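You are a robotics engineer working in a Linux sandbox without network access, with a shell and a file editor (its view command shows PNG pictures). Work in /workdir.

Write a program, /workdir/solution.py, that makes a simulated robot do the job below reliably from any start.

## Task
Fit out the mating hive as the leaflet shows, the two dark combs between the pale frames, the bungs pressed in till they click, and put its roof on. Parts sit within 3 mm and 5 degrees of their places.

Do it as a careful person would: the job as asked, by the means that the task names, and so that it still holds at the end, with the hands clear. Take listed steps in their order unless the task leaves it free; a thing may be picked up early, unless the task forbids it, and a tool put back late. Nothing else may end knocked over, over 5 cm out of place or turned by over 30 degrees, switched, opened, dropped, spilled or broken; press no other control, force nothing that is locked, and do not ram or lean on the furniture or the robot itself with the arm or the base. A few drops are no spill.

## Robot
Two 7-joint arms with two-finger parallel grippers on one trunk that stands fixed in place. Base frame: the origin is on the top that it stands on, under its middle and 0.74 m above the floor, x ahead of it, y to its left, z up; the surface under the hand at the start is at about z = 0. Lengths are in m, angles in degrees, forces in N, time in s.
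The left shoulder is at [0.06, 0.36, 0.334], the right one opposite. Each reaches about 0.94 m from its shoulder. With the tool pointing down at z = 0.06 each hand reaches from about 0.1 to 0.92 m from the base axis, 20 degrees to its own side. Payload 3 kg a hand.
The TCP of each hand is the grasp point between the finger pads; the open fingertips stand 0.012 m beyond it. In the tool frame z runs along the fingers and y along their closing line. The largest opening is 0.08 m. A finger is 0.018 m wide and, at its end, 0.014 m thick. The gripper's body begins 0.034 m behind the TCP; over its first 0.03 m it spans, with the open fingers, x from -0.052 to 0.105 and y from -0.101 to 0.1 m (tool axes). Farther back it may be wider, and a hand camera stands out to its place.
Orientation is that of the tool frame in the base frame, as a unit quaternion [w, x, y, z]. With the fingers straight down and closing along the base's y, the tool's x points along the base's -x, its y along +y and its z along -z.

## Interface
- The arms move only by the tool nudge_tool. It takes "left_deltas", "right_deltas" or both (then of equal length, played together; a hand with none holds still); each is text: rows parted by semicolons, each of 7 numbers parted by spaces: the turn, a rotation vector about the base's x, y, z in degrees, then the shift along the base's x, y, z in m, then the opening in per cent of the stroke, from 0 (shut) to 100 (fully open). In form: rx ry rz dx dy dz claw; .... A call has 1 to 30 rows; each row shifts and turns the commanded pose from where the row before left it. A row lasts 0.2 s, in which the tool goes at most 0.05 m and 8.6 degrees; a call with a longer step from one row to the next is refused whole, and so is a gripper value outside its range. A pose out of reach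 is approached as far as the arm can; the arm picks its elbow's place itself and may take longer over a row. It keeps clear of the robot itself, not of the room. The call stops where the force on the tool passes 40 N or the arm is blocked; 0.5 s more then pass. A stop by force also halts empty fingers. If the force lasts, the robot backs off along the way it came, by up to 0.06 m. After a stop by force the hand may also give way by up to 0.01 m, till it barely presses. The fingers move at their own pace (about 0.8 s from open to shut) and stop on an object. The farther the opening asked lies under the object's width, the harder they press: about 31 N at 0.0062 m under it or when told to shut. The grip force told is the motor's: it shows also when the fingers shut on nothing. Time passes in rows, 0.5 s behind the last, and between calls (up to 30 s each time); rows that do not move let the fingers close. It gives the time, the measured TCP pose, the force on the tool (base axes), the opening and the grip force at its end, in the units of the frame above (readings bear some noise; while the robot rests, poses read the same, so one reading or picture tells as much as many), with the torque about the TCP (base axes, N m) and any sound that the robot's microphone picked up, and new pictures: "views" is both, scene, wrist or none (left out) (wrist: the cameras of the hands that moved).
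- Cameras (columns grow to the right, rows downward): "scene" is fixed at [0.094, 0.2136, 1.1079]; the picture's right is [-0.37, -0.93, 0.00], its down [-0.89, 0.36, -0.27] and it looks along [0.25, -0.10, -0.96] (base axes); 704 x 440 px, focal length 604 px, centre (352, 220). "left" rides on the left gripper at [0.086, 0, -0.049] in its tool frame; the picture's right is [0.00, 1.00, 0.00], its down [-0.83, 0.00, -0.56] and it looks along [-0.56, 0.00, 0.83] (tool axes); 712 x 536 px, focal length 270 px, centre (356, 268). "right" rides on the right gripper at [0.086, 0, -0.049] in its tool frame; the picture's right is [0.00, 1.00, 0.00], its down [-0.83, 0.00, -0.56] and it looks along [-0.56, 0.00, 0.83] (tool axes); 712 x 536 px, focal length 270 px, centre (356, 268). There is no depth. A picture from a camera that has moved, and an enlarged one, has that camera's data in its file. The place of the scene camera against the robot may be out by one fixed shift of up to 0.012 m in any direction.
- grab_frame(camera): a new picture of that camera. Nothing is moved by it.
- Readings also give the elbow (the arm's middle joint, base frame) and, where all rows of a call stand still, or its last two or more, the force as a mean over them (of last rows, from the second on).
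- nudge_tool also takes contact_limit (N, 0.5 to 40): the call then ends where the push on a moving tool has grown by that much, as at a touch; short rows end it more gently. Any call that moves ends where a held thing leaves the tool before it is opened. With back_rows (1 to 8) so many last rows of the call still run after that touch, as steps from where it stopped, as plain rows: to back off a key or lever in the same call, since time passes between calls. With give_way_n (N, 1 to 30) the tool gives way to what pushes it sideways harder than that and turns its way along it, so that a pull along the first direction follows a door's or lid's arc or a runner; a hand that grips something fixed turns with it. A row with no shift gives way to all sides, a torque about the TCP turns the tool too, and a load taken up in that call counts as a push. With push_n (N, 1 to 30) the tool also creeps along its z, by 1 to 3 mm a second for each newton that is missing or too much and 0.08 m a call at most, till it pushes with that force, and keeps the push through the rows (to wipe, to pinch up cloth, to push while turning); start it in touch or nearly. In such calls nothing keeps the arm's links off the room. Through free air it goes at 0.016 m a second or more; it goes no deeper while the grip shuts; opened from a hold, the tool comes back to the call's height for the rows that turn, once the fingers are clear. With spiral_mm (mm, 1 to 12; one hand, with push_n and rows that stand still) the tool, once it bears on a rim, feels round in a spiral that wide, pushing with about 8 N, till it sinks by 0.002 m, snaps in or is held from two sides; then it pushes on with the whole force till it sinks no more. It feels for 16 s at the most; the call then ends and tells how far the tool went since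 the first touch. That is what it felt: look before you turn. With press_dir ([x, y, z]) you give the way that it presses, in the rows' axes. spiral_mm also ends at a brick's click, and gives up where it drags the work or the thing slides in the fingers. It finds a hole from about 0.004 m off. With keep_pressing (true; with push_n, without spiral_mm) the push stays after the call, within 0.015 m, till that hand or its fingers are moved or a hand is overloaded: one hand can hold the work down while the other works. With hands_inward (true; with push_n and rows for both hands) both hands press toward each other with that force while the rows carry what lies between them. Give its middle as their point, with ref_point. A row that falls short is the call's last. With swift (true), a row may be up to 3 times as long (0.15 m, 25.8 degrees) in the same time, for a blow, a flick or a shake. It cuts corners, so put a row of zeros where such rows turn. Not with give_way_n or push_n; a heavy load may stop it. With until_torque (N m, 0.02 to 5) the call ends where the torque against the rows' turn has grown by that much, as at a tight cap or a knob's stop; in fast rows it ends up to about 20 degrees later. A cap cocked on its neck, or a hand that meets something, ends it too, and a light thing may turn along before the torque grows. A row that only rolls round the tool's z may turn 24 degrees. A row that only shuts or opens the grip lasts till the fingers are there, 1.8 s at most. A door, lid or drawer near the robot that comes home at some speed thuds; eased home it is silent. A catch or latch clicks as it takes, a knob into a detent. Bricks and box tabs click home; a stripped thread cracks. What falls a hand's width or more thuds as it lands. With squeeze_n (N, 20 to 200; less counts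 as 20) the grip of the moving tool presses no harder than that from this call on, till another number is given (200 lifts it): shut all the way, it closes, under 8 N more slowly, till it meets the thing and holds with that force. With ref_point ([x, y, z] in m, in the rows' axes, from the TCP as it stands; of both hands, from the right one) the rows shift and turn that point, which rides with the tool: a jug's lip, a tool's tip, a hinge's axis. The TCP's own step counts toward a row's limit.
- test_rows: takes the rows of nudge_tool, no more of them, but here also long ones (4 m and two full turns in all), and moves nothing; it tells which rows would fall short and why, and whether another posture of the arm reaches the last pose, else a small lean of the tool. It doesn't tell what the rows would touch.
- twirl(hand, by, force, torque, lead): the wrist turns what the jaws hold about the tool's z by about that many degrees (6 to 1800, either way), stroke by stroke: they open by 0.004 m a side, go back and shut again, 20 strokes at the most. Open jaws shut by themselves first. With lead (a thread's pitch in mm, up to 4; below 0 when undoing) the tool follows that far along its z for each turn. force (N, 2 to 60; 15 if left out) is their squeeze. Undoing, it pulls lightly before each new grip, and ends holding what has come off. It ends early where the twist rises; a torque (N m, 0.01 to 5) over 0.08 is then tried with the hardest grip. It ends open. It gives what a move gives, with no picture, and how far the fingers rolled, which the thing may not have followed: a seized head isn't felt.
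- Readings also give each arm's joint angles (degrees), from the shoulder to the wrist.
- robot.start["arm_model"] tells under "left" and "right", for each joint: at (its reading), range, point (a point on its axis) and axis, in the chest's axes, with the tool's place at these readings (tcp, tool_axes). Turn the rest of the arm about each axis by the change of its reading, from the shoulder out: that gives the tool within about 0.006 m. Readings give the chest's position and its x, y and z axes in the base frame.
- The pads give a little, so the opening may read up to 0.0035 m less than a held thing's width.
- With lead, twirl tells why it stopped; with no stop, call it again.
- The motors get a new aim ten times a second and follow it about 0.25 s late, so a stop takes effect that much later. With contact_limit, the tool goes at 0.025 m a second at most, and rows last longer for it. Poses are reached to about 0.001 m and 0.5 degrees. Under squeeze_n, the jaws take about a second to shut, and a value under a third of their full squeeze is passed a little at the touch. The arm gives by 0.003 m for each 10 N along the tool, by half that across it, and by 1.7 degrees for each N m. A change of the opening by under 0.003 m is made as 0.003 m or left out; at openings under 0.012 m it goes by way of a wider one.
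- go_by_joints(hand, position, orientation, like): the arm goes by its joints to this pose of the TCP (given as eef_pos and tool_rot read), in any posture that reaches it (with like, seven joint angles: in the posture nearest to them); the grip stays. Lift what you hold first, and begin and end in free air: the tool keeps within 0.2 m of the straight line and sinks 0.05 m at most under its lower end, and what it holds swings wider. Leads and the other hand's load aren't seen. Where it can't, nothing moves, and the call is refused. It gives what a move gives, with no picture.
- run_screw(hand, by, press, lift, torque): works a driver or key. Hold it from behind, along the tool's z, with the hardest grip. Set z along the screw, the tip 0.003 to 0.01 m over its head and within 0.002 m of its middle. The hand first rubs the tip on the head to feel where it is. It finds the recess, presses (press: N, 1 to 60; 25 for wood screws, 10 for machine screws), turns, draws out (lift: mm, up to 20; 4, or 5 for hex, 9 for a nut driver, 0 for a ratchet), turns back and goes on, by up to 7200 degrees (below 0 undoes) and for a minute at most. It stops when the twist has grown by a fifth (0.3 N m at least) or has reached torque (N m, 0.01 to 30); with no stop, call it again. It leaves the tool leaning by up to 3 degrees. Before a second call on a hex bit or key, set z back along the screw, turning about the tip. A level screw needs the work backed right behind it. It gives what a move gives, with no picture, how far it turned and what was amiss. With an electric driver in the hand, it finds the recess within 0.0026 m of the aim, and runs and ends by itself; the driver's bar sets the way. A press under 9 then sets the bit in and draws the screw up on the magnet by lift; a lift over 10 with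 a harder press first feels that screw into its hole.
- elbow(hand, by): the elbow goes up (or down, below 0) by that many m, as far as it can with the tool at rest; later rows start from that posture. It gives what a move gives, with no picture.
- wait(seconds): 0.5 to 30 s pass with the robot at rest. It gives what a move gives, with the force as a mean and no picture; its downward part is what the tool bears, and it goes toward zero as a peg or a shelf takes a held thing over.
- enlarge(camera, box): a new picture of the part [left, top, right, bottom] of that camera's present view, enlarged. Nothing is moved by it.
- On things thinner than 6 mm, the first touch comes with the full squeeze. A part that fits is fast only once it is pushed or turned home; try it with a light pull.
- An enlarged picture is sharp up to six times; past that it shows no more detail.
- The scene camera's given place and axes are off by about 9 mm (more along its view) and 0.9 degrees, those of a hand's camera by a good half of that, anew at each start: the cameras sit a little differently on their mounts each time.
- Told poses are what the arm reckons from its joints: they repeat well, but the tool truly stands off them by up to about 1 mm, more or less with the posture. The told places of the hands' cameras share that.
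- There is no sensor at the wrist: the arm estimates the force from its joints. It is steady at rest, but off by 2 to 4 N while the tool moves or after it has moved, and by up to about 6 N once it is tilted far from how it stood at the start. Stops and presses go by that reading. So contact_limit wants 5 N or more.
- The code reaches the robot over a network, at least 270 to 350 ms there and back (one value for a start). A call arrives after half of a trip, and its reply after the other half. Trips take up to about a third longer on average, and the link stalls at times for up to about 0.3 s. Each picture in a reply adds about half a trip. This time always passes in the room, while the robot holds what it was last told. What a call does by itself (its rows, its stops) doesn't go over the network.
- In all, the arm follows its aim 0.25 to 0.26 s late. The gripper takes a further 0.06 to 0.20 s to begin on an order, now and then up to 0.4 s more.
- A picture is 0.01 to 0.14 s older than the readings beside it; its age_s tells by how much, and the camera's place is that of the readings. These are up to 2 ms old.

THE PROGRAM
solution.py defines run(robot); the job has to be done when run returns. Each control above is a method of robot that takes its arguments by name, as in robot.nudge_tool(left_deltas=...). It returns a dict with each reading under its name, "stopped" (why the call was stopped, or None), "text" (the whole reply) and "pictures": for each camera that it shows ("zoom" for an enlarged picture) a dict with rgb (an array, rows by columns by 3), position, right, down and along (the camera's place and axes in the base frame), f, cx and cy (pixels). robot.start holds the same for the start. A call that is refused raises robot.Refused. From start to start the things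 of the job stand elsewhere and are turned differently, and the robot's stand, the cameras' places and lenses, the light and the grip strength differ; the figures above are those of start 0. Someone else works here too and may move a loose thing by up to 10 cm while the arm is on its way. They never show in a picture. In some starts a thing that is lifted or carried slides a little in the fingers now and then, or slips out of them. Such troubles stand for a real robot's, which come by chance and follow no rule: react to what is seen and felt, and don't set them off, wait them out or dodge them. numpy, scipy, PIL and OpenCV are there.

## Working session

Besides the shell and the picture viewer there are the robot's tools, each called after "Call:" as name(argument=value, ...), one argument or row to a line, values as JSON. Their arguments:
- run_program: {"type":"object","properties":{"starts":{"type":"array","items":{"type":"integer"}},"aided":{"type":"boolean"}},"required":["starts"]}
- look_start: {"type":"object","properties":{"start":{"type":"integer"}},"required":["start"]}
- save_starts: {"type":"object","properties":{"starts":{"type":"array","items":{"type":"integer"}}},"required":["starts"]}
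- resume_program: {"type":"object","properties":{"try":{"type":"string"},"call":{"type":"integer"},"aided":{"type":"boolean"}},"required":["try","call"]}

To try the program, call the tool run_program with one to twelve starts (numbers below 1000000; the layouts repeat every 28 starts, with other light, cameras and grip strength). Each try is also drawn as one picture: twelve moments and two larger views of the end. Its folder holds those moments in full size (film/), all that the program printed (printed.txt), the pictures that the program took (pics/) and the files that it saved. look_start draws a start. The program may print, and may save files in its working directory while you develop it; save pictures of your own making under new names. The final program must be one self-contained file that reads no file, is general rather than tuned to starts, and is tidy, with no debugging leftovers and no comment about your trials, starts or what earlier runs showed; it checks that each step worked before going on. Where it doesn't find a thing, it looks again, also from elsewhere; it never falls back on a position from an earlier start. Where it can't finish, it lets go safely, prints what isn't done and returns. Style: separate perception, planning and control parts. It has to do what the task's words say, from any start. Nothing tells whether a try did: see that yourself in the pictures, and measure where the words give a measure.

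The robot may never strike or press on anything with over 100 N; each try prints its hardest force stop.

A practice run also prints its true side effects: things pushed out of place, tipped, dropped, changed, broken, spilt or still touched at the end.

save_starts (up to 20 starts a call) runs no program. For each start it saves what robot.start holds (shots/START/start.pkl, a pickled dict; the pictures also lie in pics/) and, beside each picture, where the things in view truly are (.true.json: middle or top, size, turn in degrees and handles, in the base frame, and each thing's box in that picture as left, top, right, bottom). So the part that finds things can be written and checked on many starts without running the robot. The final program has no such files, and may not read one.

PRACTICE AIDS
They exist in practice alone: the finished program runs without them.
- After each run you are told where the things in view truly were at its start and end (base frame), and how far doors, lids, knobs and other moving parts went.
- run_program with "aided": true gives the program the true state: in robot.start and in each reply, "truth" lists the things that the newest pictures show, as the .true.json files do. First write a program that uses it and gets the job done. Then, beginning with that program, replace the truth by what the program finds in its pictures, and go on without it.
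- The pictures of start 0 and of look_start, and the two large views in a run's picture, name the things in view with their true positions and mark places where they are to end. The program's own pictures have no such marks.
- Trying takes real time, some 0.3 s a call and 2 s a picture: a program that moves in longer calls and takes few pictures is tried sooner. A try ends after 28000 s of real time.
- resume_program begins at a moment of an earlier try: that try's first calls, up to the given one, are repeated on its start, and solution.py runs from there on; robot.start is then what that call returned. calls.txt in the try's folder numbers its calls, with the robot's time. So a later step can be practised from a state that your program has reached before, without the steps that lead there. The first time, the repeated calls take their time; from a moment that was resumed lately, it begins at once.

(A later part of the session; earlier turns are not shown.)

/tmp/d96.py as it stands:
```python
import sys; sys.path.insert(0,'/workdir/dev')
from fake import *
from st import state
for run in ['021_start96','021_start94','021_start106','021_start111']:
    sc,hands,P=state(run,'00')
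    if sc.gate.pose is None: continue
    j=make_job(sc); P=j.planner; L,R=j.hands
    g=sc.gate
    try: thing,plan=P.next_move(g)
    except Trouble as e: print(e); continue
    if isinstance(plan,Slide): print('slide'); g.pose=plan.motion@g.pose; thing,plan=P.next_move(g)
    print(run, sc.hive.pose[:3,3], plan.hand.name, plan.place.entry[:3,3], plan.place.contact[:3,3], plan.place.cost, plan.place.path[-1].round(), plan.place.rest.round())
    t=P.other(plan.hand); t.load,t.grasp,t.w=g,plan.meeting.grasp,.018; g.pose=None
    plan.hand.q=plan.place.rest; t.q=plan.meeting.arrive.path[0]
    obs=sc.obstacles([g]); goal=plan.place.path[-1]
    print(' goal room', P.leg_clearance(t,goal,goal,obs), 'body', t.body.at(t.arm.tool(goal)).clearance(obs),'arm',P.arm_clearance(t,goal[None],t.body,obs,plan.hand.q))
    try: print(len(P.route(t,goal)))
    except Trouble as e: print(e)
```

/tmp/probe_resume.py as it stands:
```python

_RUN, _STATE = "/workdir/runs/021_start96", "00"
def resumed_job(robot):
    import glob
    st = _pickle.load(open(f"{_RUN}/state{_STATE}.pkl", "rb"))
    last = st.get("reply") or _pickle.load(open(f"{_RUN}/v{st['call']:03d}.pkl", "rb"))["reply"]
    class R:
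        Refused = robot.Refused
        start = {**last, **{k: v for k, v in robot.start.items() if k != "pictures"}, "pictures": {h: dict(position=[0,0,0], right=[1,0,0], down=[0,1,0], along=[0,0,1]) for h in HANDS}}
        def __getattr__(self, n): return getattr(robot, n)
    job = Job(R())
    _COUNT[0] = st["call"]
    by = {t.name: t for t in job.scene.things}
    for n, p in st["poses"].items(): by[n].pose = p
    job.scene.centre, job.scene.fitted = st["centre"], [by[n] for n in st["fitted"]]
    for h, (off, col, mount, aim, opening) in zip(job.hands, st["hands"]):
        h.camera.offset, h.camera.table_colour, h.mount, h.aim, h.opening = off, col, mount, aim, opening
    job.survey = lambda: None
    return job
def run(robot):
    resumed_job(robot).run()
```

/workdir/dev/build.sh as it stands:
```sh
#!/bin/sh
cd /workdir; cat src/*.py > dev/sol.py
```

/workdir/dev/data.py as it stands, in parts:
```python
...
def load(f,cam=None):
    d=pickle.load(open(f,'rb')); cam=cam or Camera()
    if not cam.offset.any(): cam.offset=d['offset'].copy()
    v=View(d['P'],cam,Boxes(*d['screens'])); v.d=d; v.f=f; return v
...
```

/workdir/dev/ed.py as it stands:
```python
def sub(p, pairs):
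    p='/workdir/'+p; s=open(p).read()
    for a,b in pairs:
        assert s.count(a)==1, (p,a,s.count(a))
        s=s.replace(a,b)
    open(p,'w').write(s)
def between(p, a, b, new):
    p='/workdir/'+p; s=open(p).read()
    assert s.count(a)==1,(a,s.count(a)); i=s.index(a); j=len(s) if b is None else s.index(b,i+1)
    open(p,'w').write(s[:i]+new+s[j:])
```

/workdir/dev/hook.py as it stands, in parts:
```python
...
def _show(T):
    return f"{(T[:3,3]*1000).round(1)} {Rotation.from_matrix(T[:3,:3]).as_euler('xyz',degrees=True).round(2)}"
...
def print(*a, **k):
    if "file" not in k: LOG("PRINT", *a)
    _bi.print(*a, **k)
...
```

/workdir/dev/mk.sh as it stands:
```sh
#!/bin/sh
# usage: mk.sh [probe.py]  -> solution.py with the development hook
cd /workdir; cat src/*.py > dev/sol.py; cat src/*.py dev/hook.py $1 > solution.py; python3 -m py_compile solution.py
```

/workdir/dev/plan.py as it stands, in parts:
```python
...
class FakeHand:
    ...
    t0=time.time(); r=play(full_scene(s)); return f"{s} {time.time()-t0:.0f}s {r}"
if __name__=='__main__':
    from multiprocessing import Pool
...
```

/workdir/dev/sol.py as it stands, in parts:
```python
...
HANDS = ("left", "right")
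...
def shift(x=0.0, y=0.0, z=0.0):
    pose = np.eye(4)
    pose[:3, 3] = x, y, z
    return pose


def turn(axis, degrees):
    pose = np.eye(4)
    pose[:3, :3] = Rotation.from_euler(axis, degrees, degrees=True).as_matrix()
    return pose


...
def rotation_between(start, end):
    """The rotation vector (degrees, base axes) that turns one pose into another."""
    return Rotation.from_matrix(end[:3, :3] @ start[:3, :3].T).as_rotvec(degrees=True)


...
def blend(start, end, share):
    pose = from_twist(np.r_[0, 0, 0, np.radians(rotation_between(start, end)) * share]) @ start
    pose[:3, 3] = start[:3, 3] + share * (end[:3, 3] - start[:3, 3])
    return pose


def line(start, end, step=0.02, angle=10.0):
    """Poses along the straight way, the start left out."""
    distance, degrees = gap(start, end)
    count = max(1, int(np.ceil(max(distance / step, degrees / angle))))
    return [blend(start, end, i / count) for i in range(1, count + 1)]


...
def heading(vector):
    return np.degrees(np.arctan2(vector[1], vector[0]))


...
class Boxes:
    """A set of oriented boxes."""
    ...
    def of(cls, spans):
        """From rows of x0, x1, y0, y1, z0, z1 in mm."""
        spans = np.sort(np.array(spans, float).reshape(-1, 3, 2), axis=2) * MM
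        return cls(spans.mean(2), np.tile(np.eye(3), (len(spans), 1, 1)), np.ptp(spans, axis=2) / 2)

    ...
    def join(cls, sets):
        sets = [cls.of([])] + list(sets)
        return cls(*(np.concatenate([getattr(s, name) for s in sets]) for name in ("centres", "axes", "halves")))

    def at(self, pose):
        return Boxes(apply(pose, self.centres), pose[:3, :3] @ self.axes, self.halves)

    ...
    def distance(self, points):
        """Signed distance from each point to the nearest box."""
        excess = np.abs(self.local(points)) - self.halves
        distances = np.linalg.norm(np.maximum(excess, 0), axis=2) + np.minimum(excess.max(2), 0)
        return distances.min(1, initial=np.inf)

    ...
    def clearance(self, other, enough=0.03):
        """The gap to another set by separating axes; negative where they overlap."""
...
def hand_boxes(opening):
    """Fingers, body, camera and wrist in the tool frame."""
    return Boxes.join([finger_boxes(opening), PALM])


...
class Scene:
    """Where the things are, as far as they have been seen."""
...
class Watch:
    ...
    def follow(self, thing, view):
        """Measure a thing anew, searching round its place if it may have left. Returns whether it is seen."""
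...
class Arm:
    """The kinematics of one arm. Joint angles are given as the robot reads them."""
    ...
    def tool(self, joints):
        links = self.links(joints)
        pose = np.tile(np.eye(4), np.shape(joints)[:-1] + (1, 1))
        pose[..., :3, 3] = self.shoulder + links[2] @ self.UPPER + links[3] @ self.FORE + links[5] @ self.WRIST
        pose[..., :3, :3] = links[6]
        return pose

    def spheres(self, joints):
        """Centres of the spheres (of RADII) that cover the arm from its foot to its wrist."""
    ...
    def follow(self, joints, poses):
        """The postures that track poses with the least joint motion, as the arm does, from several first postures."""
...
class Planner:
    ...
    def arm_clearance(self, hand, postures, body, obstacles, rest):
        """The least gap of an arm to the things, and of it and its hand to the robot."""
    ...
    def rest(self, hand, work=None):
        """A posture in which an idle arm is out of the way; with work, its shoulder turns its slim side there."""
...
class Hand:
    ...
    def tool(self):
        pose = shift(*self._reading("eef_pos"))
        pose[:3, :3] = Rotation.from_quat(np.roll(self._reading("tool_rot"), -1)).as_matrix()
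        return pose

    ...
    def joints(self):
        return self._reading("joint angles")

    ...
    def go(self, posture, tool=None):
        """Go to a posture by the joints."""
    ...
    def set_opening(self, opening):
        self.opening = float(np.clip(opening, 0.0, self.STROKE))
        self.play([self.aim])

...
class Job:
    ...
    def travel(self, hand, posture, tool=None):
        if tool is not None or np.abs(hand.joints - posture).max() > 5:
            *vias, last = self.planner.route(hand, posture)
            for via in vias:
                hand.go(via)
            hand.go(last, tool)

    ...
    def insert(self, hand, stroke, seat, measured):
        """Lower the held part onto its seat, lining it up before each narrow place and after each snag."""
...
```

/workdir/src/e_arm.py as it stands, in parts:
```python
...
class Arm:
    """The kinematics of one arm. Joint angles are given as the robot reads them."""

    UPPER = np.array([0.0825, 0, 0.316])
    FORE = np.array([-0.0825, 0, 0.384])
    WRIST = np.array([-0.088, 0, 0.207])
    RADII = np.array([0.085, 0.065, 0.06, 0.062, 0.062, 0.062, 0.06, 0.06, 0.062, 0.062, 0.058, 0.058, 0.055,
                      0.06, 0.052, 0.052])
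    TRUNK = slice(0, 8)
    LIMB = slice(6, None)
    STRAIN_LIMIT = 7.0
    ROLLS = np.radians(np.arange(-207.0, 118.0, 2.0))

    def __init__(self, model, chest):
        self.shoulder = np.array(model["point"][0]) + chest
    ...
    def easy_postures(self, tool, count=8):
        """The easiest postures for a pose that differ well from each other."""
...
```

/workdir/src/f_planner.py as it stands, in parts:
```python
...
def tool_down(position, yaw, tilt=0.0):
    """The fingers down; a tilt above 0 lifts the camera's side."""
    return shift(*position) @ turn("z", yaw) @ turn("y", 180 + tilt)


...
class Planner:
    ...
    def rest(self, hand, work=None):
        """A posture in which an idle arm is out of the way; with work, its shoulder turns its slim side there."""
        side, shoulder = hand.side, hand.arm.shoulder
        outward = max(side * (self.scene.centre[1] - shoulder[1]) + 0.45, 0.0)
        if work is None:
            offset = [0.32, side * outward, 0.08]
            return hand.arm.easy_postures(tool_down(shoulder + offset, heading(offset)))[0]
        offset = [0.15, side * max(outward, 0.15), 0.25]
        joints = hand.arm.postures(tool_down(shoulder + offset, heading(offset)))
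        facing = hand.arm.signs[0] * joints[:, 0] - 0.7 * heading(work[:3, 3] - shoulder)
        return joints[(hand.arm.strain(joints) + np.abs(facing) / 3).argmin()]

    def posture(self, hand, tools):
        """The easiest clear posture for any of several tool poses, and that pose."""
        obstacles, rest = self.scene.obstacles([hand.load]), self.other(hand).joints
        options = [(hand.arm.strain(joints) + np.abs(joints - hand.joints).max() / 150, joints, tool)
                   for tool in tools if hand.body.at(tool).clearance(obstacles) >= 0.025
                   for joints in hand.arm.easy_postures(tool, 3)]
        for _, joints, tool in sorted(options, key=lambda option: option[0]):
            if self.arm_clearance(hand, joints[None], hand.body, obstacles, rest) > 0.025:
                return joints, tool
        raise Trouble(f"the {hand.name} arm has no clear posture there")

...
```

```bash
cd /workdir/dev; cat > selfc.py <<'E'
from plan import *
import re
out=pickle.load(open('/workdir/runs/024_start96/self.pkl','rb')); L,R=[FakeHand(h) for h in HANDS]
S=[]
from collections import Counter
print(Counter(re.sub(r'[\d.]+','#',o[2])[:110] for o in out))
for a,b,t,lq,rq,aim in out:
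    m=re.search(r"\(row 2: (.*?); short by ([\d.]+) m and ([\d.]+)",t)
    if not m or 'meet' not in m[1]: continue
    d=float(m[2]); T=blend(b,a,d/0.25); S.append((T,lq,m[1],b[1,3]>0.2,R.arm.follow(rq[None],line(aim,a)+line(a,T))[0,-1]))
if __name__=='__main__':
  for T,lq,why,foot,q in sorted(S,key=lambda s:(s[3],s[1][0]>0,s[0][2,3])):
    hb=hand_boxes(.08).at(T); sp=L.arm.spheres(lq)
    per=[Boxes(hb.centres[i:i+1],hb.axes[i:i+1],hb.halves[i:i+1]) for i in range(len(hb.centres))]
    g=np.array([[p.distance(c[None])[0]-r for c,r in zip(sp,Arm.RADII)] for p in per]); i,j=np.unravel_index(g.argmin(),g.shape)
    f=[p.clearance(Scene.FEET if foot else Scene.POST,.1) for p in per]
    mine=R.arm.spheres(q); bt=(np.linalg.norm(mine[:,None]-sp,axis=2)-Arm.RADII[:,None]-Arm.RADII); 
    po=(Scene.POST.distance(mine)-Arm.RADII)[6:]
    print(f"{'F' if foot else 'P'}{int(lq[0]>0)} {why[-5:]} {(T[:3,3]*1e3).round().astype(int)} sph {g.min()*1e3:.0f}(b{i},s{j}) fix {min(f)*1e3:.0f}(b{np.argmin(f)}) arm {bt.min()*1e3:.0f} post {po.min()*1e3:.0f}",end=' | ' if id(T)%3 else '\n')
E
python3 selfc.py | head -c 14000
```

```text
Counter({'right hand would fall short: row # (row #: the arm would meet the other arm; short by # m and # degrees; no cl': 166, "right hand would fall short: row # (row #: the arm would meet the robot's body; short by # m and # degrees; no": 66, 'right hand would fall short: row #, # (row #: the arm is stretched; short by # m and # degrees; no clear postu': 11, 'every row is in reach': 6, 'right hand would fall short: row #, # (row #: the arm would meet the other arm; short by # m and # degrees; no': 5, "right hand would fall short: row # (row #: the arm would meet the robot's body; short by # m and # degrees; an": 2, 'right hand would fall short: row # (row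 #: joint #, # at its end (# is at the shoulder); short by # m and # de': 2, 'right hand would fall short: row #, # (row #: the arm would meet the other arm; short by # m and # degrees; an': 1, 'right hand would fall short: row #, # (row #: joint # at its end (# is at the shoulder); short by # m and # de': 1})
P0  body [138 -15  27] sph 187(b11,s4) fix -55(b7) arm 141 post 32 | P0  body [80 64 38] sph 152(b11,s4) fix -19(b9) arm 136 post 4 | P0  body [103  -3  38] sph 185(b7,s0) fix -32(b7) arm 200 post 32 | P0  body [93 81 41] sph 124(b11,s4) fix -41(b9) arm 117 post 0 | P0  body [137  74  54] sph 116(b6,s0) fix -26(b9) arm 149 post 41 | P0  body [105 -10 103] sph 169(b7,s4) fix -18(b9) arm 201 post 19
P0  body [ 98   5 103] sph 134(b11,s4) fix -31(b0) arm 106 post -2 | P0  body [ 43  36 111] sph 135(b7,s4) fix -29(b1) arm 162 post -16 | P0  body [ 84   4 115] sph 126(b11,s4) fix -25(b0) arm 110 post -6 | P0  body [ 75  22 117] sph 175(b11,s4) fix -21(b7) arm 171 post -10 | P0  body [108  10 118] sph 229(b8,s4) fix -26(b0) arm 243 post -11 | P0  body [ 65  14 144] sph 125(b7,s4) fix -30(b9) arm 155 post 4 | P0  body [ 99  77 163] sph 67(b7,s4) fix -7(b9) arm 123 post -9 | P0  body [ 99 110 165] sph 55(b7,s4) fix 25(b6) arm 93 post -4 | P0 r arm [204 205 209] sph -19(b7,s4) fix 100(b0) arm 67 post 112 | P0  body [ 72  23 216] sph 139(b7,s4) fix -27(b7) arm 194 post -30 | P0  body [ 62  -3 232] sph 151(b7,s4) fix 3(b7) arm 225 post -9
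P0  body [ 64  -8 267] sph 196(b8,s4) fix -28(b7) arm 226 post -4 | P0  body [228  69 279] sph 74(b9,s4) fix 100(b0) arm 155 post 95 | P0  body [ 84  -7 293] sph 136(b7,s4) fix 9(b9) arm 187 post -19 | F0  body [209 206  27] sph 18(b9,s0) fix 5(b9) arm 47 post 96 | F0  body [258 329  31] sph 18(b6,s0) fix 17(b7) arm 62 post 153 | F0 r arm [245 374  33] sph 29(b6,s0) fix 22(b7) arm 17 post 107 | F0  body [203 204  36] sph 20(b9,s0) fix 18(b9) arm 41 post 98
F0  body [219 217  42] sph 23(b9,s0) fix 3(b9) arm 41 post 115 | F0 r arm [240 329  46] sph 30(b6,s0) fix -1(b7) arm 12 post 148 | F0  body [188 200  46] sph 25(b6,s0) fix 8(b7) arm 30 post 96 | F0  body [240 336  47] sph 22(b9,s1) fix 10(b9) arm 18 post 136 | F0  body [174 271  52] sph 36(b8,s0) fix 4(b8) arm 31 post 112 | F0  body [212 218  52] sph 32(b6,s0) fix 7(b7) arm 32 post 119 | F0  body [170 224  55] sph 25(b6,s0) fix 9(b7) arm 29 post 149 | F0  body [225 224  57] sph 30(b9,s0) fix 7(b9) arm 38 post 123 | F0  body [218 251  62] sph 26(b7,s1) fix 9(b7) arm 44 post 90 | F0 r arm [236 223  65] sph 43(b11,s4) fix 32(b7) arm 8 post 102
F0 r arm [194 192  69] sph 28(b7,s1) fix 18(b7) arm 13 post 145 | F0  body [219 258  71] sph 21(b7,s1) fix 8(b7) arm 14 post 132
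F0  body [207 238  73] sph 23(b7,s1) fix 14(b7) arm 12 post 128 | F0 r arm [175 211  75] sph 30(b11,s4) fix 42(b8) arm 6 post 102 | F0  body [218 247  79] sph 22(b11,s4) fix 6(b7) arm 15 post 133 | F0 r arm [211 197  80] sph 47(b7,s1) fix 16(b7) arm 25 post 162 | F0 r arm [197 233  81] sph 12(b11,s4) fix 12(b7) arm 5 post 111 | F0 r arm [188 209  84] sph 25(b11,s4) fix 17(b7) arm 15 post 105 | F0  body [176 274  88] sph 24(b11,s4) fix 4(b8) arm 23 post 128 | F0  body [269 319  89] sph 33(b9,s1) fix 20(b9) arm -7 post 115 | F0 r arm [203 238  91] sph 8(b11,s4) fix 30(b8) arm 6 post 130 | F0 r arm [212 255  99] sph 5(b11,s4) fix 23(b7) arm 6 post 140 | F0 r arm [223 270 103] sph 4(b11,s4) fix 18(b6) arm 11 post 136 | F0 r arm [181 207 108] sph 2(b11,s4) fix 38(b8) arm 11 post 101 | F0 r arm [303 309 110] sph 44(b11,s4) fix 40(b9) arm -1 post 105 | F0 r arm [274 290 113] sph 74(b7,s4) fix 50(b6) arm 31 post 137
F0 r arm [207 236 114] sph 1(b11,s4) fix 33(b8) arm 11 post 131 | F0 r arm [298 370 115] sph 68(b9,s1) fix 54(b9) arm -4 post 116 | F0 r arm [217 309 117] sph 18(b11,s4) fix 21(b6) arm 25 post 166 | F0  body [187 275 123] sph 22(b6,s1) fix 21(b0) arm -16 post 145 | F0 r arm [202 227 125] sph 11(b11,s4) fix 19(b6) arm 15 post 117 | F0 r arm [284 336 126] sph 54(b9,s1) fix 34(b9) arm -8 post 127 | F0 r arm [297 373 126] sph 82(b11,s4) fix 64(b7) arm -5 post 120 | F0 r arm [211 246 130] sph 4(b11,s4) fix 24(b6) arm 13 post 130 | F0 r arm [204 214 146] sph 10(b7,s4) fix 33(b6) arm 18 post 91 | F0 r arm [192 324 148] sph -19(b9,s2) fix 42(b1) arm -21 post 135
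F0 r arm [277 294 148] sph 7(b11,s4) fix 25(b9) arm 11 post 124 | F0 r arm [230 254 149] sph 5(b7,s4) fix 36(b4) arm 32 post 150 | F0 r arm [261 189 151] sph 15(b11,s4) fix 100(b0) arm 12 post 146 | F0 r arm [207 227 153] sph 0(b7,s4) fix 34(b4) arm 21 post 96 | F0 r arm [261 321 159] sph 32(b11,s4) fix 53(b6) arm -9 post 138 | F0  body [185 257 161] sph 10(b11,s4) fix 18(b0) arm 7 post 152
F0 r arm [225 245 166] sph -9(b7,s4) fix 40(b4) arm 38 post 143 | F0 r arm [225 243 169] sph -12(b7,s4) fix 43(b4) arm 40 post 142 | F0 r arm [255 316 175] sph 23(b7,s4) fix 63(b4) arm -3 post 142
F0 r arm [200 226 182] sph -3(b11,s4) fix 48(b2) arm 37 post 115 | F0 r arm [214 227 192] sph -19(b7,s4) fix 60(b2) arm 51 post 130 | F0 r arm [208 181 194] sph -12(b7,s4) fix 88(b8) arm 36 post 146 | F0 r arm [287 367 194] sph 24(b7,s4) fix 88(b6) arm 11 post 143
F0 r arm [181 168 200] sph -12(b7,s4) fix 82(b4) arm 74 post 88 | F0 r arm [198 273 207] sph -5(b7,s4) fix 61(b0) arm 23 post 145 | F0 r arm [230 319 209] sph -0(b11,s4) fix 57(b0) arm 3 post 136 | F0 r arm [245 332 211] sph -10(b9,s4) fix 90(b4) arm 1 post 124
F0 r arm [257 303 220] sph 14(b7,s4) fix 99(b1) arm 45 post 147 | F0 r arm [253 262 222] sph -10(b9,s4) fix 100(b0) arm 48 post 150 | F0 r arm [269 280 226] sph -4(b7,s4) fix 80(b0) arm 53 post 173 | F0 r arm [219 242 226] sph -3(b7,s4) fix 86(b0) arm 89 post 122 | F0 r arm [254 229 231] sph -4(b9,s4) fix 100(b0) arm 76 post 155 | F0 r arm [264 339 232] sph -3(b9,s4) fix 94(b0) arm 24 post 131 | F0 r arm [282 278 232] sph 14(b7,s4) fix 95(b0) arm 61 post 172
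F0 r arm [200 156 238] sph 3(b9,s4) fix 100(b0) arm 112 post 96 | F0 r arm [238 234 238] sph 1(b11,s4) fix 100(b0) arm 57 post 113 | F0 r arm [233 174 239] sph 17(b7,s4) fix 100(b0) arm 120 post 101 | F0 r arm [267 320 240] sph -5(b7,s4) fix 88(b0) arm 43 post 164 | F0 r arm [273 262 250] sph -0(b9,s4) fix 100(b0) arm 71 post 153 | F0 r arm [280 305 252] sph 5(b9,s4) fix 100(b0) arm 57 post 147 | F0 r arm [227 187 265] sph 5(b7,s4) fix 100(b0) arm 80 post 148 | F0 r arm [304 335 274] sph 27(b7,s4) fix 100(b0) arm 41 post 93 | F0 r arm [278 275 283] sph 11(b7,s4) fix 100(b0) arm 101 post 177 | F0 r arm [200 209 296] sph 19(b8,s4) fix 100(b0) arm 86 post 114 | F0 r arm [234 202 297] sph 4(b7,s4) fix 100(b0) arm 110 post 135 | F0 r arm [221 184 299] sph 12(b6,s4) fix 100(b0) arm 140 post 94 | F0 r arm [239 151 303] sph 13(b9,s4) fix 100(b0) arm 94 post 117 | F0 r arm [252 276 305] sph 13(b7,s4) fix 100(b0) arm 77 post 146 | F0 r arm [272 241 311] sph 7(b7,s4) fix 100(b0) arm 66 post 154
F0 r arm [238 358 311] sph 13(b7,s4) fix 100(b0) arm 31 post 104 | F0 r arm [243 336 315] sph 2(b7,s4) fix 100(b0) arm 57 post 149 | F0 r arm [294 361 317] sph 11(b9,s4) fix 100(b0) arm 48 post 114 | F0 r arm [219 175 331] sph 17(b6,s4) fix 100(b0) arm 99 post 118 | F0 r arm [255 247 332] sph 26(b7,s4) fix 100(b0) arm 52 post 137
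F0 r arm [278 293 332] sph 15(b6,s4) fix 100(b0) arm 74 post 168
F0 r arm [266 235 334] sph 19(b6,s4) fix 100(b0) arm 97 post 174 | F0 r arm [217 243 339] sph 12(b9,s4) fix 100(b0) arm 56 post 137 | F0 r arm [192 166 342] sph 18(b6,s4) fix 100(b0) arm 85 post 95 | F0 r arm [222 301 351] sph 11(b9,s4) fix 100(b0) arm 32 post 137 | F0 r arm [241 271 351] sph 14(b6,s4) fix 100(b0) arm 34 post 141 | F0 r arm [188 169 354] sph 11(b9,s4) fix 100(b0) arm 76 post 93 | F0 r arm [209 347 360] sph 0(b9,s5) fix 100(b0) arm -1 post 107 | F1  body [205 215  24] sph 17(b6,s0) fix 1(b7) arm 96 post 94
F1  body [160 196  27] sph 11(b7,s1) fix -12(b7) arm 40 post 52 | F1 r arm [273 318  29] sph 21(b9,s0) fix 23(b9) arm 25 post 71 | F1  body [198 239  32] sph 28(b9,s0) fix -5(b9) arm 103 post 120
F1  body [176 180  32] sph 20(b9,s0) fix 11(b9) arm 105 post 70
F1  body [248 289  33] sph 16(b9,s0) fix 19(b9) arm 65 post 99
F1  body [215 212  34] sph 21(b9,s0) fix 5(b9) arm 107 post 107
F1 r arm [268 317  38] sph 23(b6,s0) fix 19(b7) arm 24 post 100
F1 r arm [262 340  45] sph 42(b6,s0) fix 21(b7) arm 36 post 85
F1  body [195 287  46] sph 24(b11,s1) fix 5(b7) arm 45 post 142
F1  body [236 324  49] sph 21(b9,s1) fix 5(b9) arm 76 post 140
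F1  body [216 239  57] sph 24(b7,s1) fix 5(b7) arm 93 post 134
F1  body [212 290  58] sph 23(b7,s1) fix 11(b7) arm 50 post 115
F1  body [202 295  65] sph 24(b7,s1) fix 10(b7) arm 57 post 136 | F1  body [235 248  66] sph 21(b7,s1) fix -3(b7) arm 46 post 140 | F1  body [220 285  67] sph 35(b9,s1) fix 21(b9) arm 58 post 120
F1  body [274 291  71] sph 28(b9,s0) fix 18(b9) arm 34 post 91
F1  body [234 241  75] sph 31(b7,s1) fix 7(b7) arm 64 post 147
F1  body [261 265  76] sph 30(b9,s0) fix 2(b9) arm 54 post 105 | F1  body [196 214  92] sph 17(b7,s2) fix 19(b7) arm 41 post 146
F1  body [184 180  93] sph 31(b9,s1) fix 32(b9) arm 41 post 72
F1  body [188 199  93] sph 22(b7,s2) fix 14(b7) arm 61 post 146
F1  body [230 264  94] sph 27(b9,s1) fix 12(b9) arm 75 post 128
F1  body [236 254  94] sph 34(b7,s1) fix 7(b6) arm 88 post 150 | F1 r arm [267 308  98] sph 42(b7,s1) fix 28(b6) arm 24 post 116 | F1  body [240 286 102] sph 20(b9,s1) fix -2(b9) arm 67 post 125
F1  body [122 259 110] sph 14(b8,s1) fix 21(b8) arm 54 post 60
F1 r arm [129 245 110] sph -1(b9,s2) fix 11(b0) arm 55 post 97
F1  body [251 345 117] sph 24(b6,s1) fix 11(b6) arm 45 post 135
F1  body [230 343 117] sph 11(b7,s2) fix 11(b6) arm 27 post 121
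F1  body [204 325 118] sph 14(b7,s2) fix 6(b4) arm 16 post 145 | F1  body [155 224 121] sph 1(b7,s2) fix 11(b4) arm 54 post 81
F1  body [194 262 128] sph -2(b7,s2) fix 13(b4) arm 60 post 129
F1  body [142 261 129] sph 8(b11,s2) fix 23(b6) arm 28 post 95
F1 r arm [229 315 131] sph 10(b7,s2) fix 25(b6) arm 44 post 141
F1 r arm [198 255 135] sph 2(b7,s2) fix 8(b4) arm 33 post 139
F1 r arm [210 366 138] sph 16(b9,s2) fix 35(b5) arm 41 post 120
F1 r arm [236 304 138] sph 39(b9,s2) fix 34(b9) arm 48 post 108
F1 r arm [201 258 142] sph 3(b9,s2) fix 38(b9) arm 57 post 122
F1 r arm [145 214 143] sph 1(b7,s2) fix 28(b4) arm 56 post 74 | F1 r arm [238 318 143] sph 9(b9,s2) fix 39(b9) arm 47 post 116 | F1  body [197 301 143] sph 3(b7,s2) fix 8(b0) arm 35 post 148 | F1 r arm [205 271 145] sph -4(b9,s2) fix 41(b9) arm 53 post 126 | F1 r arm [245 296 145] sph 8(b11,s3) fix 29(b6) arm 15 post 121
F1 r arm [235 348 145] sph 9(b7,s3) fix 39(b6) arm 35 post 120
F1 r arm [132 246 151] sph 1(b9,s2) fix 9(b0) arm 32 post 75
F1 r arm [205 268 155] sph -3(b9,s2) fix 51(b9) arm 55 post 128
F1 r arm [225 350 159] sph 5(b7,s3) fix 50(b4) arm 31 post 112
F1 r arm [199 269 168] sph -0(b7,s2) fix 21(b0) arm 68 post 100
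F1 r arm [186 238 169] sph 3(b9,s2) fix 63(b6) arm 70 post 105
F1 r arm [242 339 189] sph 16(b9,s3) fix 66(b1) arm 87 post 141
F1 r arm [241 333 189] sph 19(b9,s3) fix 54(b3) arm 51 post 105 | F1 r arm [225 279 191] sph 27(b9,s3) fix 51(b1) arm 65 post 125
F1 r arm [215 285 196] sph 3(b9,s2) fix 59(b1) arm 59 post 126
F1 r arm [202 337 197] sph -2(b11,s3) fix 45(b0) arm 40 post 142
F1 r arm [202 329 203] sph -4(b6,s2) fix 51(b0) arm 45 post 143
F1 r arm [210 267 204] sph 8(b7,s3) fix 52(b0) arm 75 post 139
F1 r arm [165 226 205] sph -1(b7,s2) fix 58(b0) arm 61 post 149
F1 r arm [180 302 217] sph 5(b7,s3) fix 74(b0) arm 81 post 143 | F1 r arm [156 261 217] sph -19(b7,s4) fix 65(b0) arm 63 post 103 | F1 r arm [176 300 220] sph -7(b7,s4) fix 68(b0) arm 53 post 138
F1 r arm [212 265 225] sph 8(b7,s3) fix 73(b0) arm 87 post 142 | F1 r arm [223 296 231] sph 5(b7,s3) fix 79(b0) arm 82 post 154
F1 r arm [161 214 232] sph 7(b7,s4) fix 80(b0) arm 104 post 85
F1 r arm [250 306 238] sph 5(b7,s3) fix 86(b0) arm 95 post 146
F1 r arm [152 279 242] sph -0(b7,s4) fix 90(b0) arm 54 post 111 | F1 r arm [145 229 246] sph -4(b7,s4) fix 92(b1) arm 7 post 97
F1 r arm [223 278 249] sph 5(b7,s3) fix 97(b0) arm 98 post 156
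F1 r arm [256 341 249] sph 14(b9,s3) fix 97(b1) arm 68 post 108
F1 r arm [238 286 250] sph -5(b7,s3) fix 99(b0) arm 73 post 131
F1 r arm [244 288 252] sph 8(b9,s3) fix 100(b0) arm 101 post 140
F1 r arm [225 298 254] sph 27(b9,s3) fix 100(b0) arm 88 post 137
F1 r arm [283 361 254] sph 6(b9,s3) fix 100(b0) arm 79 post 116
F1 r arm [214 322 254] sph 14(b11,s3) fix 100(b0) arm 73 post 149
F1 r arm [233 340 262] sph -13(b9,s3) fix 100(b0) arm 108 post 144 | F1 r arm [280 366 265] sph 9(b7,s3) fix 100(b0) arm 83 post 131
F1 r arm [219 305 266] sph 13(b7,s3) fix 100(b0) arm 89 post 154 | F1 r arm [243 314 267] sph -1(b7,s3) fix 100(b0) arm 93 post 153
F1 r arm [178 254 268] sph 5(b7,s3) fix 100(b0) arm 116 post 160 | F1 r arm [270 337 275] sph 10(b7,s3) fix 100(b0) arm 93 post 144
F1 r arm [172 222 277] sph 19(b9,s4) fix 100(b0) arm 117 post 94
F1 r arm [154 251 282] sph 1(b7,s4) fix 100(b0) arm 15 post 111
F1 r arm [232 367 284] sph -19(b9,s3) fix 100(b0) arm 109 post 22 | F1 r arm [221 351 284] sph 9(b7,s3) fix 100(b0) arm 64 post 138 | F1 r arm [216 288 288] sph -3(b7,s3) fix 100(b0) arm 67 post 118
F1 r arm [158 225 288] sph 19(b7,s3) fix 100(b0) arm 124 post 153
F1 r arm [173 265 289] sph 0(b6,s3) fix 100(b0) arm 120 post 160
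F1 r arm [187 261 
```

```bash
cd /workdir
python3 - <<'E'
import sys; sys.path.insert(0,'dev')
from ed import *
between('src/f_planner.py','''        side, shoulder = hand.side, hand.arm.shoulder
        outward = max(''','''    def posture(self, hand, tools):''','''        side, shoulder = hand.side, hand.arm.shoulder
        offset = [0.32, side * max(side * (self.scene.centre[1] - shoulder[1]) + 0.45, 0.0), 0.08]
        if work is None:
            return hand.arm.easy_postures(tool_down(shoulder + offset, heading(offset)))[0]
        inward = np.clip(-side * heading(work[:3, 3] - shoulder), -10, 60)
        return np.array([inward, -20, -inward - max(abs(heading(offset)), 35), 115, 0, 80, 0])

''')
sub('src/e_arm.py',[("RADII = np.array([0.085, 0.065, 0.06,","RADII = np.array([0.1, 0.083, 0.062,")])
E
grep -n "def between" -A8 dev/ed.py; sed -n '/def rest/,/def posture/p' src/f_planner.py; cd dev; sh build.sh; OMP_NUM_THREADS=1 python3 /tmp/d96.py; OMP_NUM_THREADS=1 python3 plan.py | cut -c1-220
```

```text
7:def between(p, a, b, new):
8-    p='/workdir/'+p; s=open(p).read()
9-    assert s.count(a)==1,(a,s.count(a)); i=s.index(a); j=len(s) if b is None else s.index(b,i+1)
10-    open(p,'w').write(s[:i]+new+s[j:])
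    def rest(self, hand, work=None):
        """A posture in which an idle arm is out of the way; with work, its shoulder turns its slim side there."""
        side, shoulder = hand.side, hand.arm.shoulder
        offset = [0.32, side * max(side * (self.scene.centre[1] - shoulder[1]) + 0.45, 0.0), 0.08]
        if work is None:
            return hand.arm.easy_postures(tool_down(shoulder + offset, heading(offset)))[0]
        inward = np.clip(-side * heading(work[:3, 3] - shoulder), -10, 60)
        return np.array([inward, -20, -inward - max(abs(heading(offset)), 35), 115, 0, 80, 0])

    def posture(self, hand, tools):
021_start96 [ 0.3241 -0.2492 -0.0001] right [ 0.2189 -0.2495  0.27  ] [ 0.2189 -0.2495  0.1728] 2.72999386298952 [ 93.  17. -16. 107.  -6.  55.  81.] [ 35. -20. -82. 115.   0.  80.   0.]
 goal room 0.01974341278269595 body 0.03 arm 0.01974341278269595
1
slide
021_start94 [ 0.2752 -0.2489  0.    ] right [ 0.17   -0.2487  0.1815] [ 0.17   -0.2487  0.1715] 7.453243354442357 [ 88.  23.  -8. 111.   4.  46.  77.] [ 45. -20. -92. 115.   0.  80.   0.]
 goal room 0.005731436149526314 body 0.007200013254696459 arm 0.005731436149526314
2
slide
021_start106 [ 0.2756 -0.2498 -0.    ] right [ 0.1704 -0.2497  0.1815] [ 0.1704 -0.2497  0.1715] 7.506481241139978 [ 88.  23.  -8. 111.   4.  46.  77.] [ 45. -20. -92. 115.   0.  80.   0.]
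 goal room 0.00547782109712891 body 0.00720001322487188 arm 0.00547782109712891
2
there is no way to take the gate to its seat
0 16s gate: relay feeder r 0.9 t0 [ 0.44 -0.46] [8s] | gate: slide gate l 0.9 [-65. -38.] 0 | gate l 1.7 t0 m1.8 | bung l 5.0 t15
1 7s gate l 5.1 t15 m4.8 | feed: relay feeder l 6.0 t38 [0.2  0.68] | feed l 3.1 t15
2 6s gate l 4.5 t15 m3.0
3 7s gate r 3.6 t0 m1.8 | boar r 6.2 t38
4 20s gate: slide gate r 0.9 [-50.   0.] 0 | gate r 2.8 t15 m4.0 | feed: relay feeder l 3.2 t15 [0.4  0.46] | feed l 2.5 t0 | boar r 9.8 t45 [6s]
5 18s gate r 2.7 t0 m1.8 | feed: relay feeder r 3.2 t15 [ 0.48 -0.5 ] | feed r 5.2 t15 | boar: slide crown board r 6.6 [  95. -165.] 0 | boar r 1.6 t15 | roof: slide roof l 0.7 [15. 26.] 0 | roof l 0.8 t0
6 10s gate: slide gate r 1.1 [-53. -53.] 0 | gate r 2.9 t0 m1.8
7 11s gate r 3.6 t15 m2.4 | feed: relay feeder r 1.8 t15 [ 0.52 -0.24] | feed l 2.5 t0 | boar: slide crown board r 5.3 [ 99. -99.] 0 | boar r 2.3 t15
8 13s gate: slide gate l 0.9 [26. 15.] 0 | gate l 2.8 t15 m4.0 | feed FAIL(DeadEnd 4s) | bung l 4.2 t30 | bung l 6.0 t38
9 22s gate: relay feeder l 1.2 t0 [0.44 0.35] [10s] | gate: slide gate r 1.6 [-53. -53.] 0 | gate r 6.4 t0 m2.4 | boar: relay crown board r 7.3 t45 [ 0.2  -0.69] | boar r 5.0 t38 | roof r 4.9 t38
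10 10s gate: slide gate r 2.2 [26. 97.] 0 | gate r 5.4 t0 m2.4 | boar r 5.1 t38 | roof r 4.9 t38
11 10s gate: slide gate l 4.9 [ 36. 135.] 0 | gate l 2.7 t15 m2.4
12 6s gate r 2.9 t0 m1.8
13 11s gate r 5.3 t0 m1.8 | feed l 4.8 t-15 | boar: slide crown board r 3.1 [  -0. -190.] 0 | boar r 1.6 t15
14 26s gate: slide gate r 1.4 [97. 26.] 0 [10s] | gate r 2.0 t0 m1.8 | feed: relay feeder l 1.8 t0 [0.44 0.51] | feed l 1.6 t0 | boar: slide crown board l 6.5 [  0. -50.] 0 | boar: slide crown board r 3.9 [  -0. -190.] 0
15 8s gate r 5.9 t0 m2.4 | boar r 5.2 t38 | roof r 4.8 t38
16 19s gate: relay feeder l 0.7 t0 [0.6 0.6] [7s] | gate: slide gate l 2.7 [65. 37.] 0 | gate r 2.4 t0 m2.9 | boar: slide crown board l 1.0 [ 21. -21.] 0 | boar l 0.8 t0 | bung l 5.0 t38
17 5s gate l 4.9 t15 m3.3
18 10s gate: slide gate r 8.3 [19. 72.] 0 | gate l 4.4 t30 m2.7 | feed: relay feeder r 2.1 t0 [0.52 0.1 ] | feed r 1.6 t0
19 11s gate r 6.2 t15 m4.5 | boar: slide crown board r 6.0 [ 134. -134.] 0 | boar r 1.3 t15
20 6s gate r 3.4 t0 m1.8
21 9s gate: slide gate l 1.5 [65. 37.] 0 | gate r 2.1 t0 m1.8 | bung r 4.1 t-15
22 16s gate: slide gate r 2.8 [-43.  25.] 0 | gate r 5.1 t0 m2.4 | feed l 4.2 t0 | boar: relay crown board r 7.4 t45 [ 0.2  -0.69] | boar r 5.0 t38 | roof r 4.9 t38
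23 9s gate: slide gate r 1.7 [50.  0.] 0 | gate r 2.3 t0 m1.8 | boar r 4.7 t38
24 9s gate r 3.8 t15 m4.0 | boar r 5.5 t38
25 7s gate: slide gate l 2.1 [-29.   8.] 0 | gate l 3.8 t15 m4.0
26 7s gate r 4.0 t15 m4.0 | boar r 4.2 t38
27 7s gate: slide gate r 3.7 [  0. 100.] 0 | gate r 5.9 t0 m1.1 | boar r 6.0 t45 | roof r 4.9 t38
```

```bash
cd /workdir; cat > /tmp/p1.py <<'E'

def rows_text(way):
    return "; ".join(" ".join(f"{v:.5f}" for v in (*rotation_between(a,b),*(b-a)[:3,3],22)) for a,b in zip(way,way[1:]))
def run(robot):
    job=resumed_job(robot); L,R=job.hands; P=job.planner
    job.travel(R,P.rest(R)); L.set_opening(0.018)
    q0=np.array([88.,23,-8,111,4,46,77]); T0=L.arm.tool(q0); print(_show(T0))
    for rq in ([45,-20,-92,115,0,80,0],[30,-20,-80,115,0,80,0],[60,-20,-110,115,0,80,0],[15,-20,-65,115,0,80,0],[45,-35,-92,115,0,80,0]):
        R.go(np.array(rq,float))
        A=shift(0.08,0.05,0.06)@T0
        job.travel(L,L.arm.follow(q0[None],line(T0,A))[0,-1],A)
        for tilt in (5,0,-5,-10):
            G=shift(0.17,-0.25,0.182)@shift(*-T0[:3,3])@T0@turn('y',tilt)
            res=[]
            for d in ((0,0,.1),(-.06,0,0),(0,0,-.075)):
                r=robot.test_rows(left_deltas=rows_text([L.aim,G,shift(*d)@G])); res.append(r['text'][28:110].replace('the arm would meet','').replace(' m and 0.0 degrees',''))
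            q=L.arm.follow(L.joints[None],line(L.aim,G))[0,-1]
            print(R.joints.round()[:3],tilt,round(np.degrees(np.arcsin(G[2,0]))),round(1e3*P.arm_clearance(L,q[None],hand_boxes(.018),Boxes.of([]),R.joints),1),res)
E
sh dev/resume.sh 021_start94 00 /tmp/p1.py
```

```text
call 22
```

Call:
resume_program(
  try="021_start94",
  call=22,
)

```text
start 94: the program ran to its end; ended at 84 s after 72 calls; force stops 0; side effects: none; picture: runs/025_start94/film.png
truly, at the start (base frame, m): foundation frame middle [0.446, 0.168, 0.058], turned -74.0 degrees; comb frame middle [0.468, 0.091, 0.058], turned -74.0 degrees; comb frame middle [0.478, 0.052, 0.058], turned -74.0 degrees; foundation frame middle [0.457, 0.129, 0.058], turned -74.0 degrees; queen excluder middle [0.489, 0.013, 0.064], turned -74.0 degrees; entrance gate middle [0.194, -0.01, 0.004], turned 167.0 degrees; syrup feeder middle [0.42, -0.251, 0.053], turned 171.0 degrees; crown board middle [0.243, -0.543, 0.013], turned -79.0 degrees; hive roof middle [0.469, -0.534, 0.032], turned -87.0 degrees; cork bung middle [0.346, 0.021, 0.012], turned -90.0 degrees; cork bung middle [0.275, 0.028, 0.012], turned -75.0 degrees; leaflet middle [0.684, -0.25, 0.133], turned -90.0 degrees; mating hive middle [0.258, -0.25, 0.069], turned -90.0 degrees; frame rack middle [0.473, 0.071, 0.014], turned -74.0 degrees
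truly, at the end (base frame, m): foundation frame middle [0.446, 0.168, 0.058], turned -74.0 degrees; comb frame middle [0.468, 0.091, 0.058], turned -74.0 degrees; comb frame middle [0.478, 0.052, 0.058], turned -74.0 degrees; foundation frame middle [0.457, 0.129, 0.058], turned -74.0 degrees; queen excluder middle [0.489, 0.013, 0.064], turned -74.0 degrees; entrance gate middle [0.194, -0.01, 0.004], turned 167.0 degrees; syrup feeder middle [0.42, -0.251, 0.053], turned 171.0 degrees; crown board middle [0.243, -0.543, 0.013], turned -79.0 degrees; hive roof middle [0.469, -0.534, 0.032], turned -87.0 degrees; cork bung middle [0.346, 0.021, 0.012], turned -90.0 degrees; cork bung middle [0.275, 0.028, 0.012], turned -75.0 degrees; mating hive middle [0.258, -0.25, 0.069], turned -90.0 degrees; frame rack middle [0.473, 0.071, 0.014], turned -74.0 degrees
1, 2 (row 1:  the other arm; short by 0.004 m and 0.0 degree', 'row 1, 2 (row 1:  the other arm; short by 0.004 m and 0.0 degree', 'row 1, 2 (row 1:  the other arm; short by 0.004 m and 0.0 degree']
[  58.  -22. -108.] 0 0 -9.2 ['row 1, 2 (row 1:  the other arm; short by 0.013 m and 0.0 degree', 'row 1, 2 (row 1:  the other arm; short by 0.013 m and 0.0 degree', 'row 1, 2 (row 1:  the other arm; short by 0.013 m and 0.0 degree']
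[  58.  -22. -108.] -5 -5 -9.2 ['row 1, 2 (row 1:  the other arm; short by 0.02 m and 1.0 degrees', 'row 1, 2 (row 1:  the other arm; short by 0.02 m and 1.0 degrees', 'row 1, 2 (row 1:  the other arm; short by 0.02 m and 1.0 degrees']
[  58.  -22. -108.] -10 -10 -7.8 ['row 1, 2 (row 1:  the other arm; short by 0.026 m and 3.0 degree', 'row 1, 2 (row 1:  the other arm; short by 0.026 m and 3.0 degree', 'row 1, 2 (row 1:  the other arm; short by 0.026 m and 3.0 degree']
[ 14. -19. -64.] 5 5 9.4 ['row 2 (row 2:  the other arm; short by 0.071; ', 'row 2 (row 2:  the other arm; short by 0.026; ', "row 2 (row 2:  the robot's body; short by 0.009 m and 0.0 degree"]
[ 14. -19. -64.] 0 0 10.8 ['row 2 (row 2:  the other arm; short by 0.067; ', 'row 2 (row 2:  the other arm; short by 0.04; n', "row 2 (row 2:  the robot's body; short by 0.011 m and 0.0 degree"]
[ 14. -19. -64.] -5 -5 2.1 ['row 2 (row 2:  the other arm; short by 0.064; ', 'row 2 (row 2:  the other arm; short by 0.056; ', "row 2 (row 2:  the robot's body; short by 0.012 m and 0.0 degree"]
[ 14. -19. -64.] -10 -10 -12.5 ['row 1, 2 (row 1:  the other arm; short by 0.012 m and 1.0 degree', 'row 1, 2 (row 1:  the other arm; short by 0.012 m and 1.0 degree', 'row 1, 2 (row 1:  the other arm; short by 0.012 m and 1.0 degree']
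[ 45. -35. -92.] 5 5 8.4 ['', 'row 2 (row 2:  the other arm; short by 0.038; ', "row 2 (row 2:  the robot's body; short by 0.009 m and 0.0 degree"]
[ 45. -35. -92.] 0 0 4.5 ['row 2 (row 2:  the other arm; short by 0.031; ', 'row 2 (row 2:  the other arm; short by 0.046; ', "row 2 (row 2:  the robot's body; short by 0.011 m and 0.0 degree"]
[ 45. -35. -92.] -5 -5 2.9 ['row 2 (row 2:  the other arm; short by 0.087; ', 'row 2 (row 2:  the other arm; short by 0.056; ', "row 2 (row 2:  the robot's body; short by 0.012 m and 0.0 degree"]
[ 45. -35. -92.] -10 -10 3.6 ['row 1, 2 (row 1:  the other arm; short by 0.004 m and 0.0 degree', 'row 1, 2 (row 1:  the other arm; short by 0.004 m and 0.0 degree', 'row 1, 2 (row 1:  the other arm; short by 0.004 m and 0.0 degree']
```

```bash
cd /workdir; grep PRINT runs/025_start94/log.txt | sed -E "s/ degrees?//g; s/ m and [0-9.]+//g; s/row 2 \(row 2: +//g; s/the other arm; short by/A/g; s/the robot's body; short by/B/g" | cut -c6-130
```

```text
 [ 163.5 -253.   180.6] [-179.78    0.29  179.14]
 [ 45. -20. -92.] 5 5 8.4 ['', 'A 0.038; ', "B 0.009"]
 [ 45. -20. -92.] 0 0 4.5 ['A 0.031; ', 'A 0.046; ', "B 0.011"]
 [ 45. -20. -92.] -5 -5 2.9 ['A 0.087; ', 'A 0.056; ', "B 0.012"]
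 [ 45. -20. -92.] -10 -10 3.6 ['row 1, 2 (row 1:  A 0.004', 'row 1, 2 (row 1:  A 0.004', 'row 1, 2 (row 1:  A 0.004']
 [ 29. -19. -80.] 5 5 18.9 ['A 0.051; ', 'A 0.039; ', "B 0.009"]
 [ 29. -19. -80.] 0 0 15.4 ['A 0.048; ', 'A 0.04; n', "B 0.011"]
 [ 29. -19. -80.] -5 -5 9.8 ['A 0.044; ', 'A 0.039; ', "B 0.012"]
 [ 29. -19. -80.] -10 -10 4.4 ['A 0.039; ', 'A 0.05; n', "B 0.014"]
 [  58.  -22. -108.] 5 5 -6.2 ['row 1, 2 (row 1:  A 0.004', 'row 1, 2 (row 1:  A 0.004', 'row 1, 2 (row 1:  A 0.004']
 [  58.  -22. -108.] 0 0 -9.2 ['row 1, 2 (row 1:  A 0.013', 'row 1, 2 (row 1:  A 0.013', 'row 1, 2 (row 1:  A 0.013']
 [  58.  -22. -108.] -5 -5 -9.2 ['row 1, 2 (row 1:  A 0.02', 'row 1, 2 (row 1:  A 0.02', 'row 1, 2 (row 1:  A 0.02']
 [  58.  -22. -108.] -10 -10 -7.8 ['row 1, 2 (row 1:  A 0.026', 'row 1, 2 (row 1:  A 0.026', 'row 1, 2 (row 1:  A 0.026']
 [ 14. -19. -64.] 5 5 9.4 ['A 0.071; ', 'A 0.026; ', "B 0.009"]
 [ 14. -19. -64.] 0 0 10.8 ['A 0.067; ', 'A 0.04; n', "B 0.011"]
 [ 14. -19. -64.] -5 -5 2.1 ['A 0.064; ', 'A 0.056; ', "B 0.012"]
 [ 14. -19. -64.] -10 -10 -12.5 ['row 1, 2 (row 1:  A 0.012', 'row 1, 2 (row 1:  A 0.012', 'row 1, 2 (row 1:  A 0.012']
 [ 45. -35. -92.] 5 5 8.4 ['', 'A 0.038; ', "B 0.009"]
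 [ 45. -35. -92.] 0 0 4.5 ['A 0.031; ', 'A 0.046; ', "B 0.011"]
 [ 45. -35. -92.] -5 -5 2.9 ['A 0.087; ', 'A 0.056; ', "B 0.012"]
 [ 45. -35. -92.] -10 -10 3.6 ['row 1, 2 (row 1:  A 0.004', 'row 1, 2 (row 1:  A 0.004', 'row 1, 2 (row 1:  A 0.004']
```

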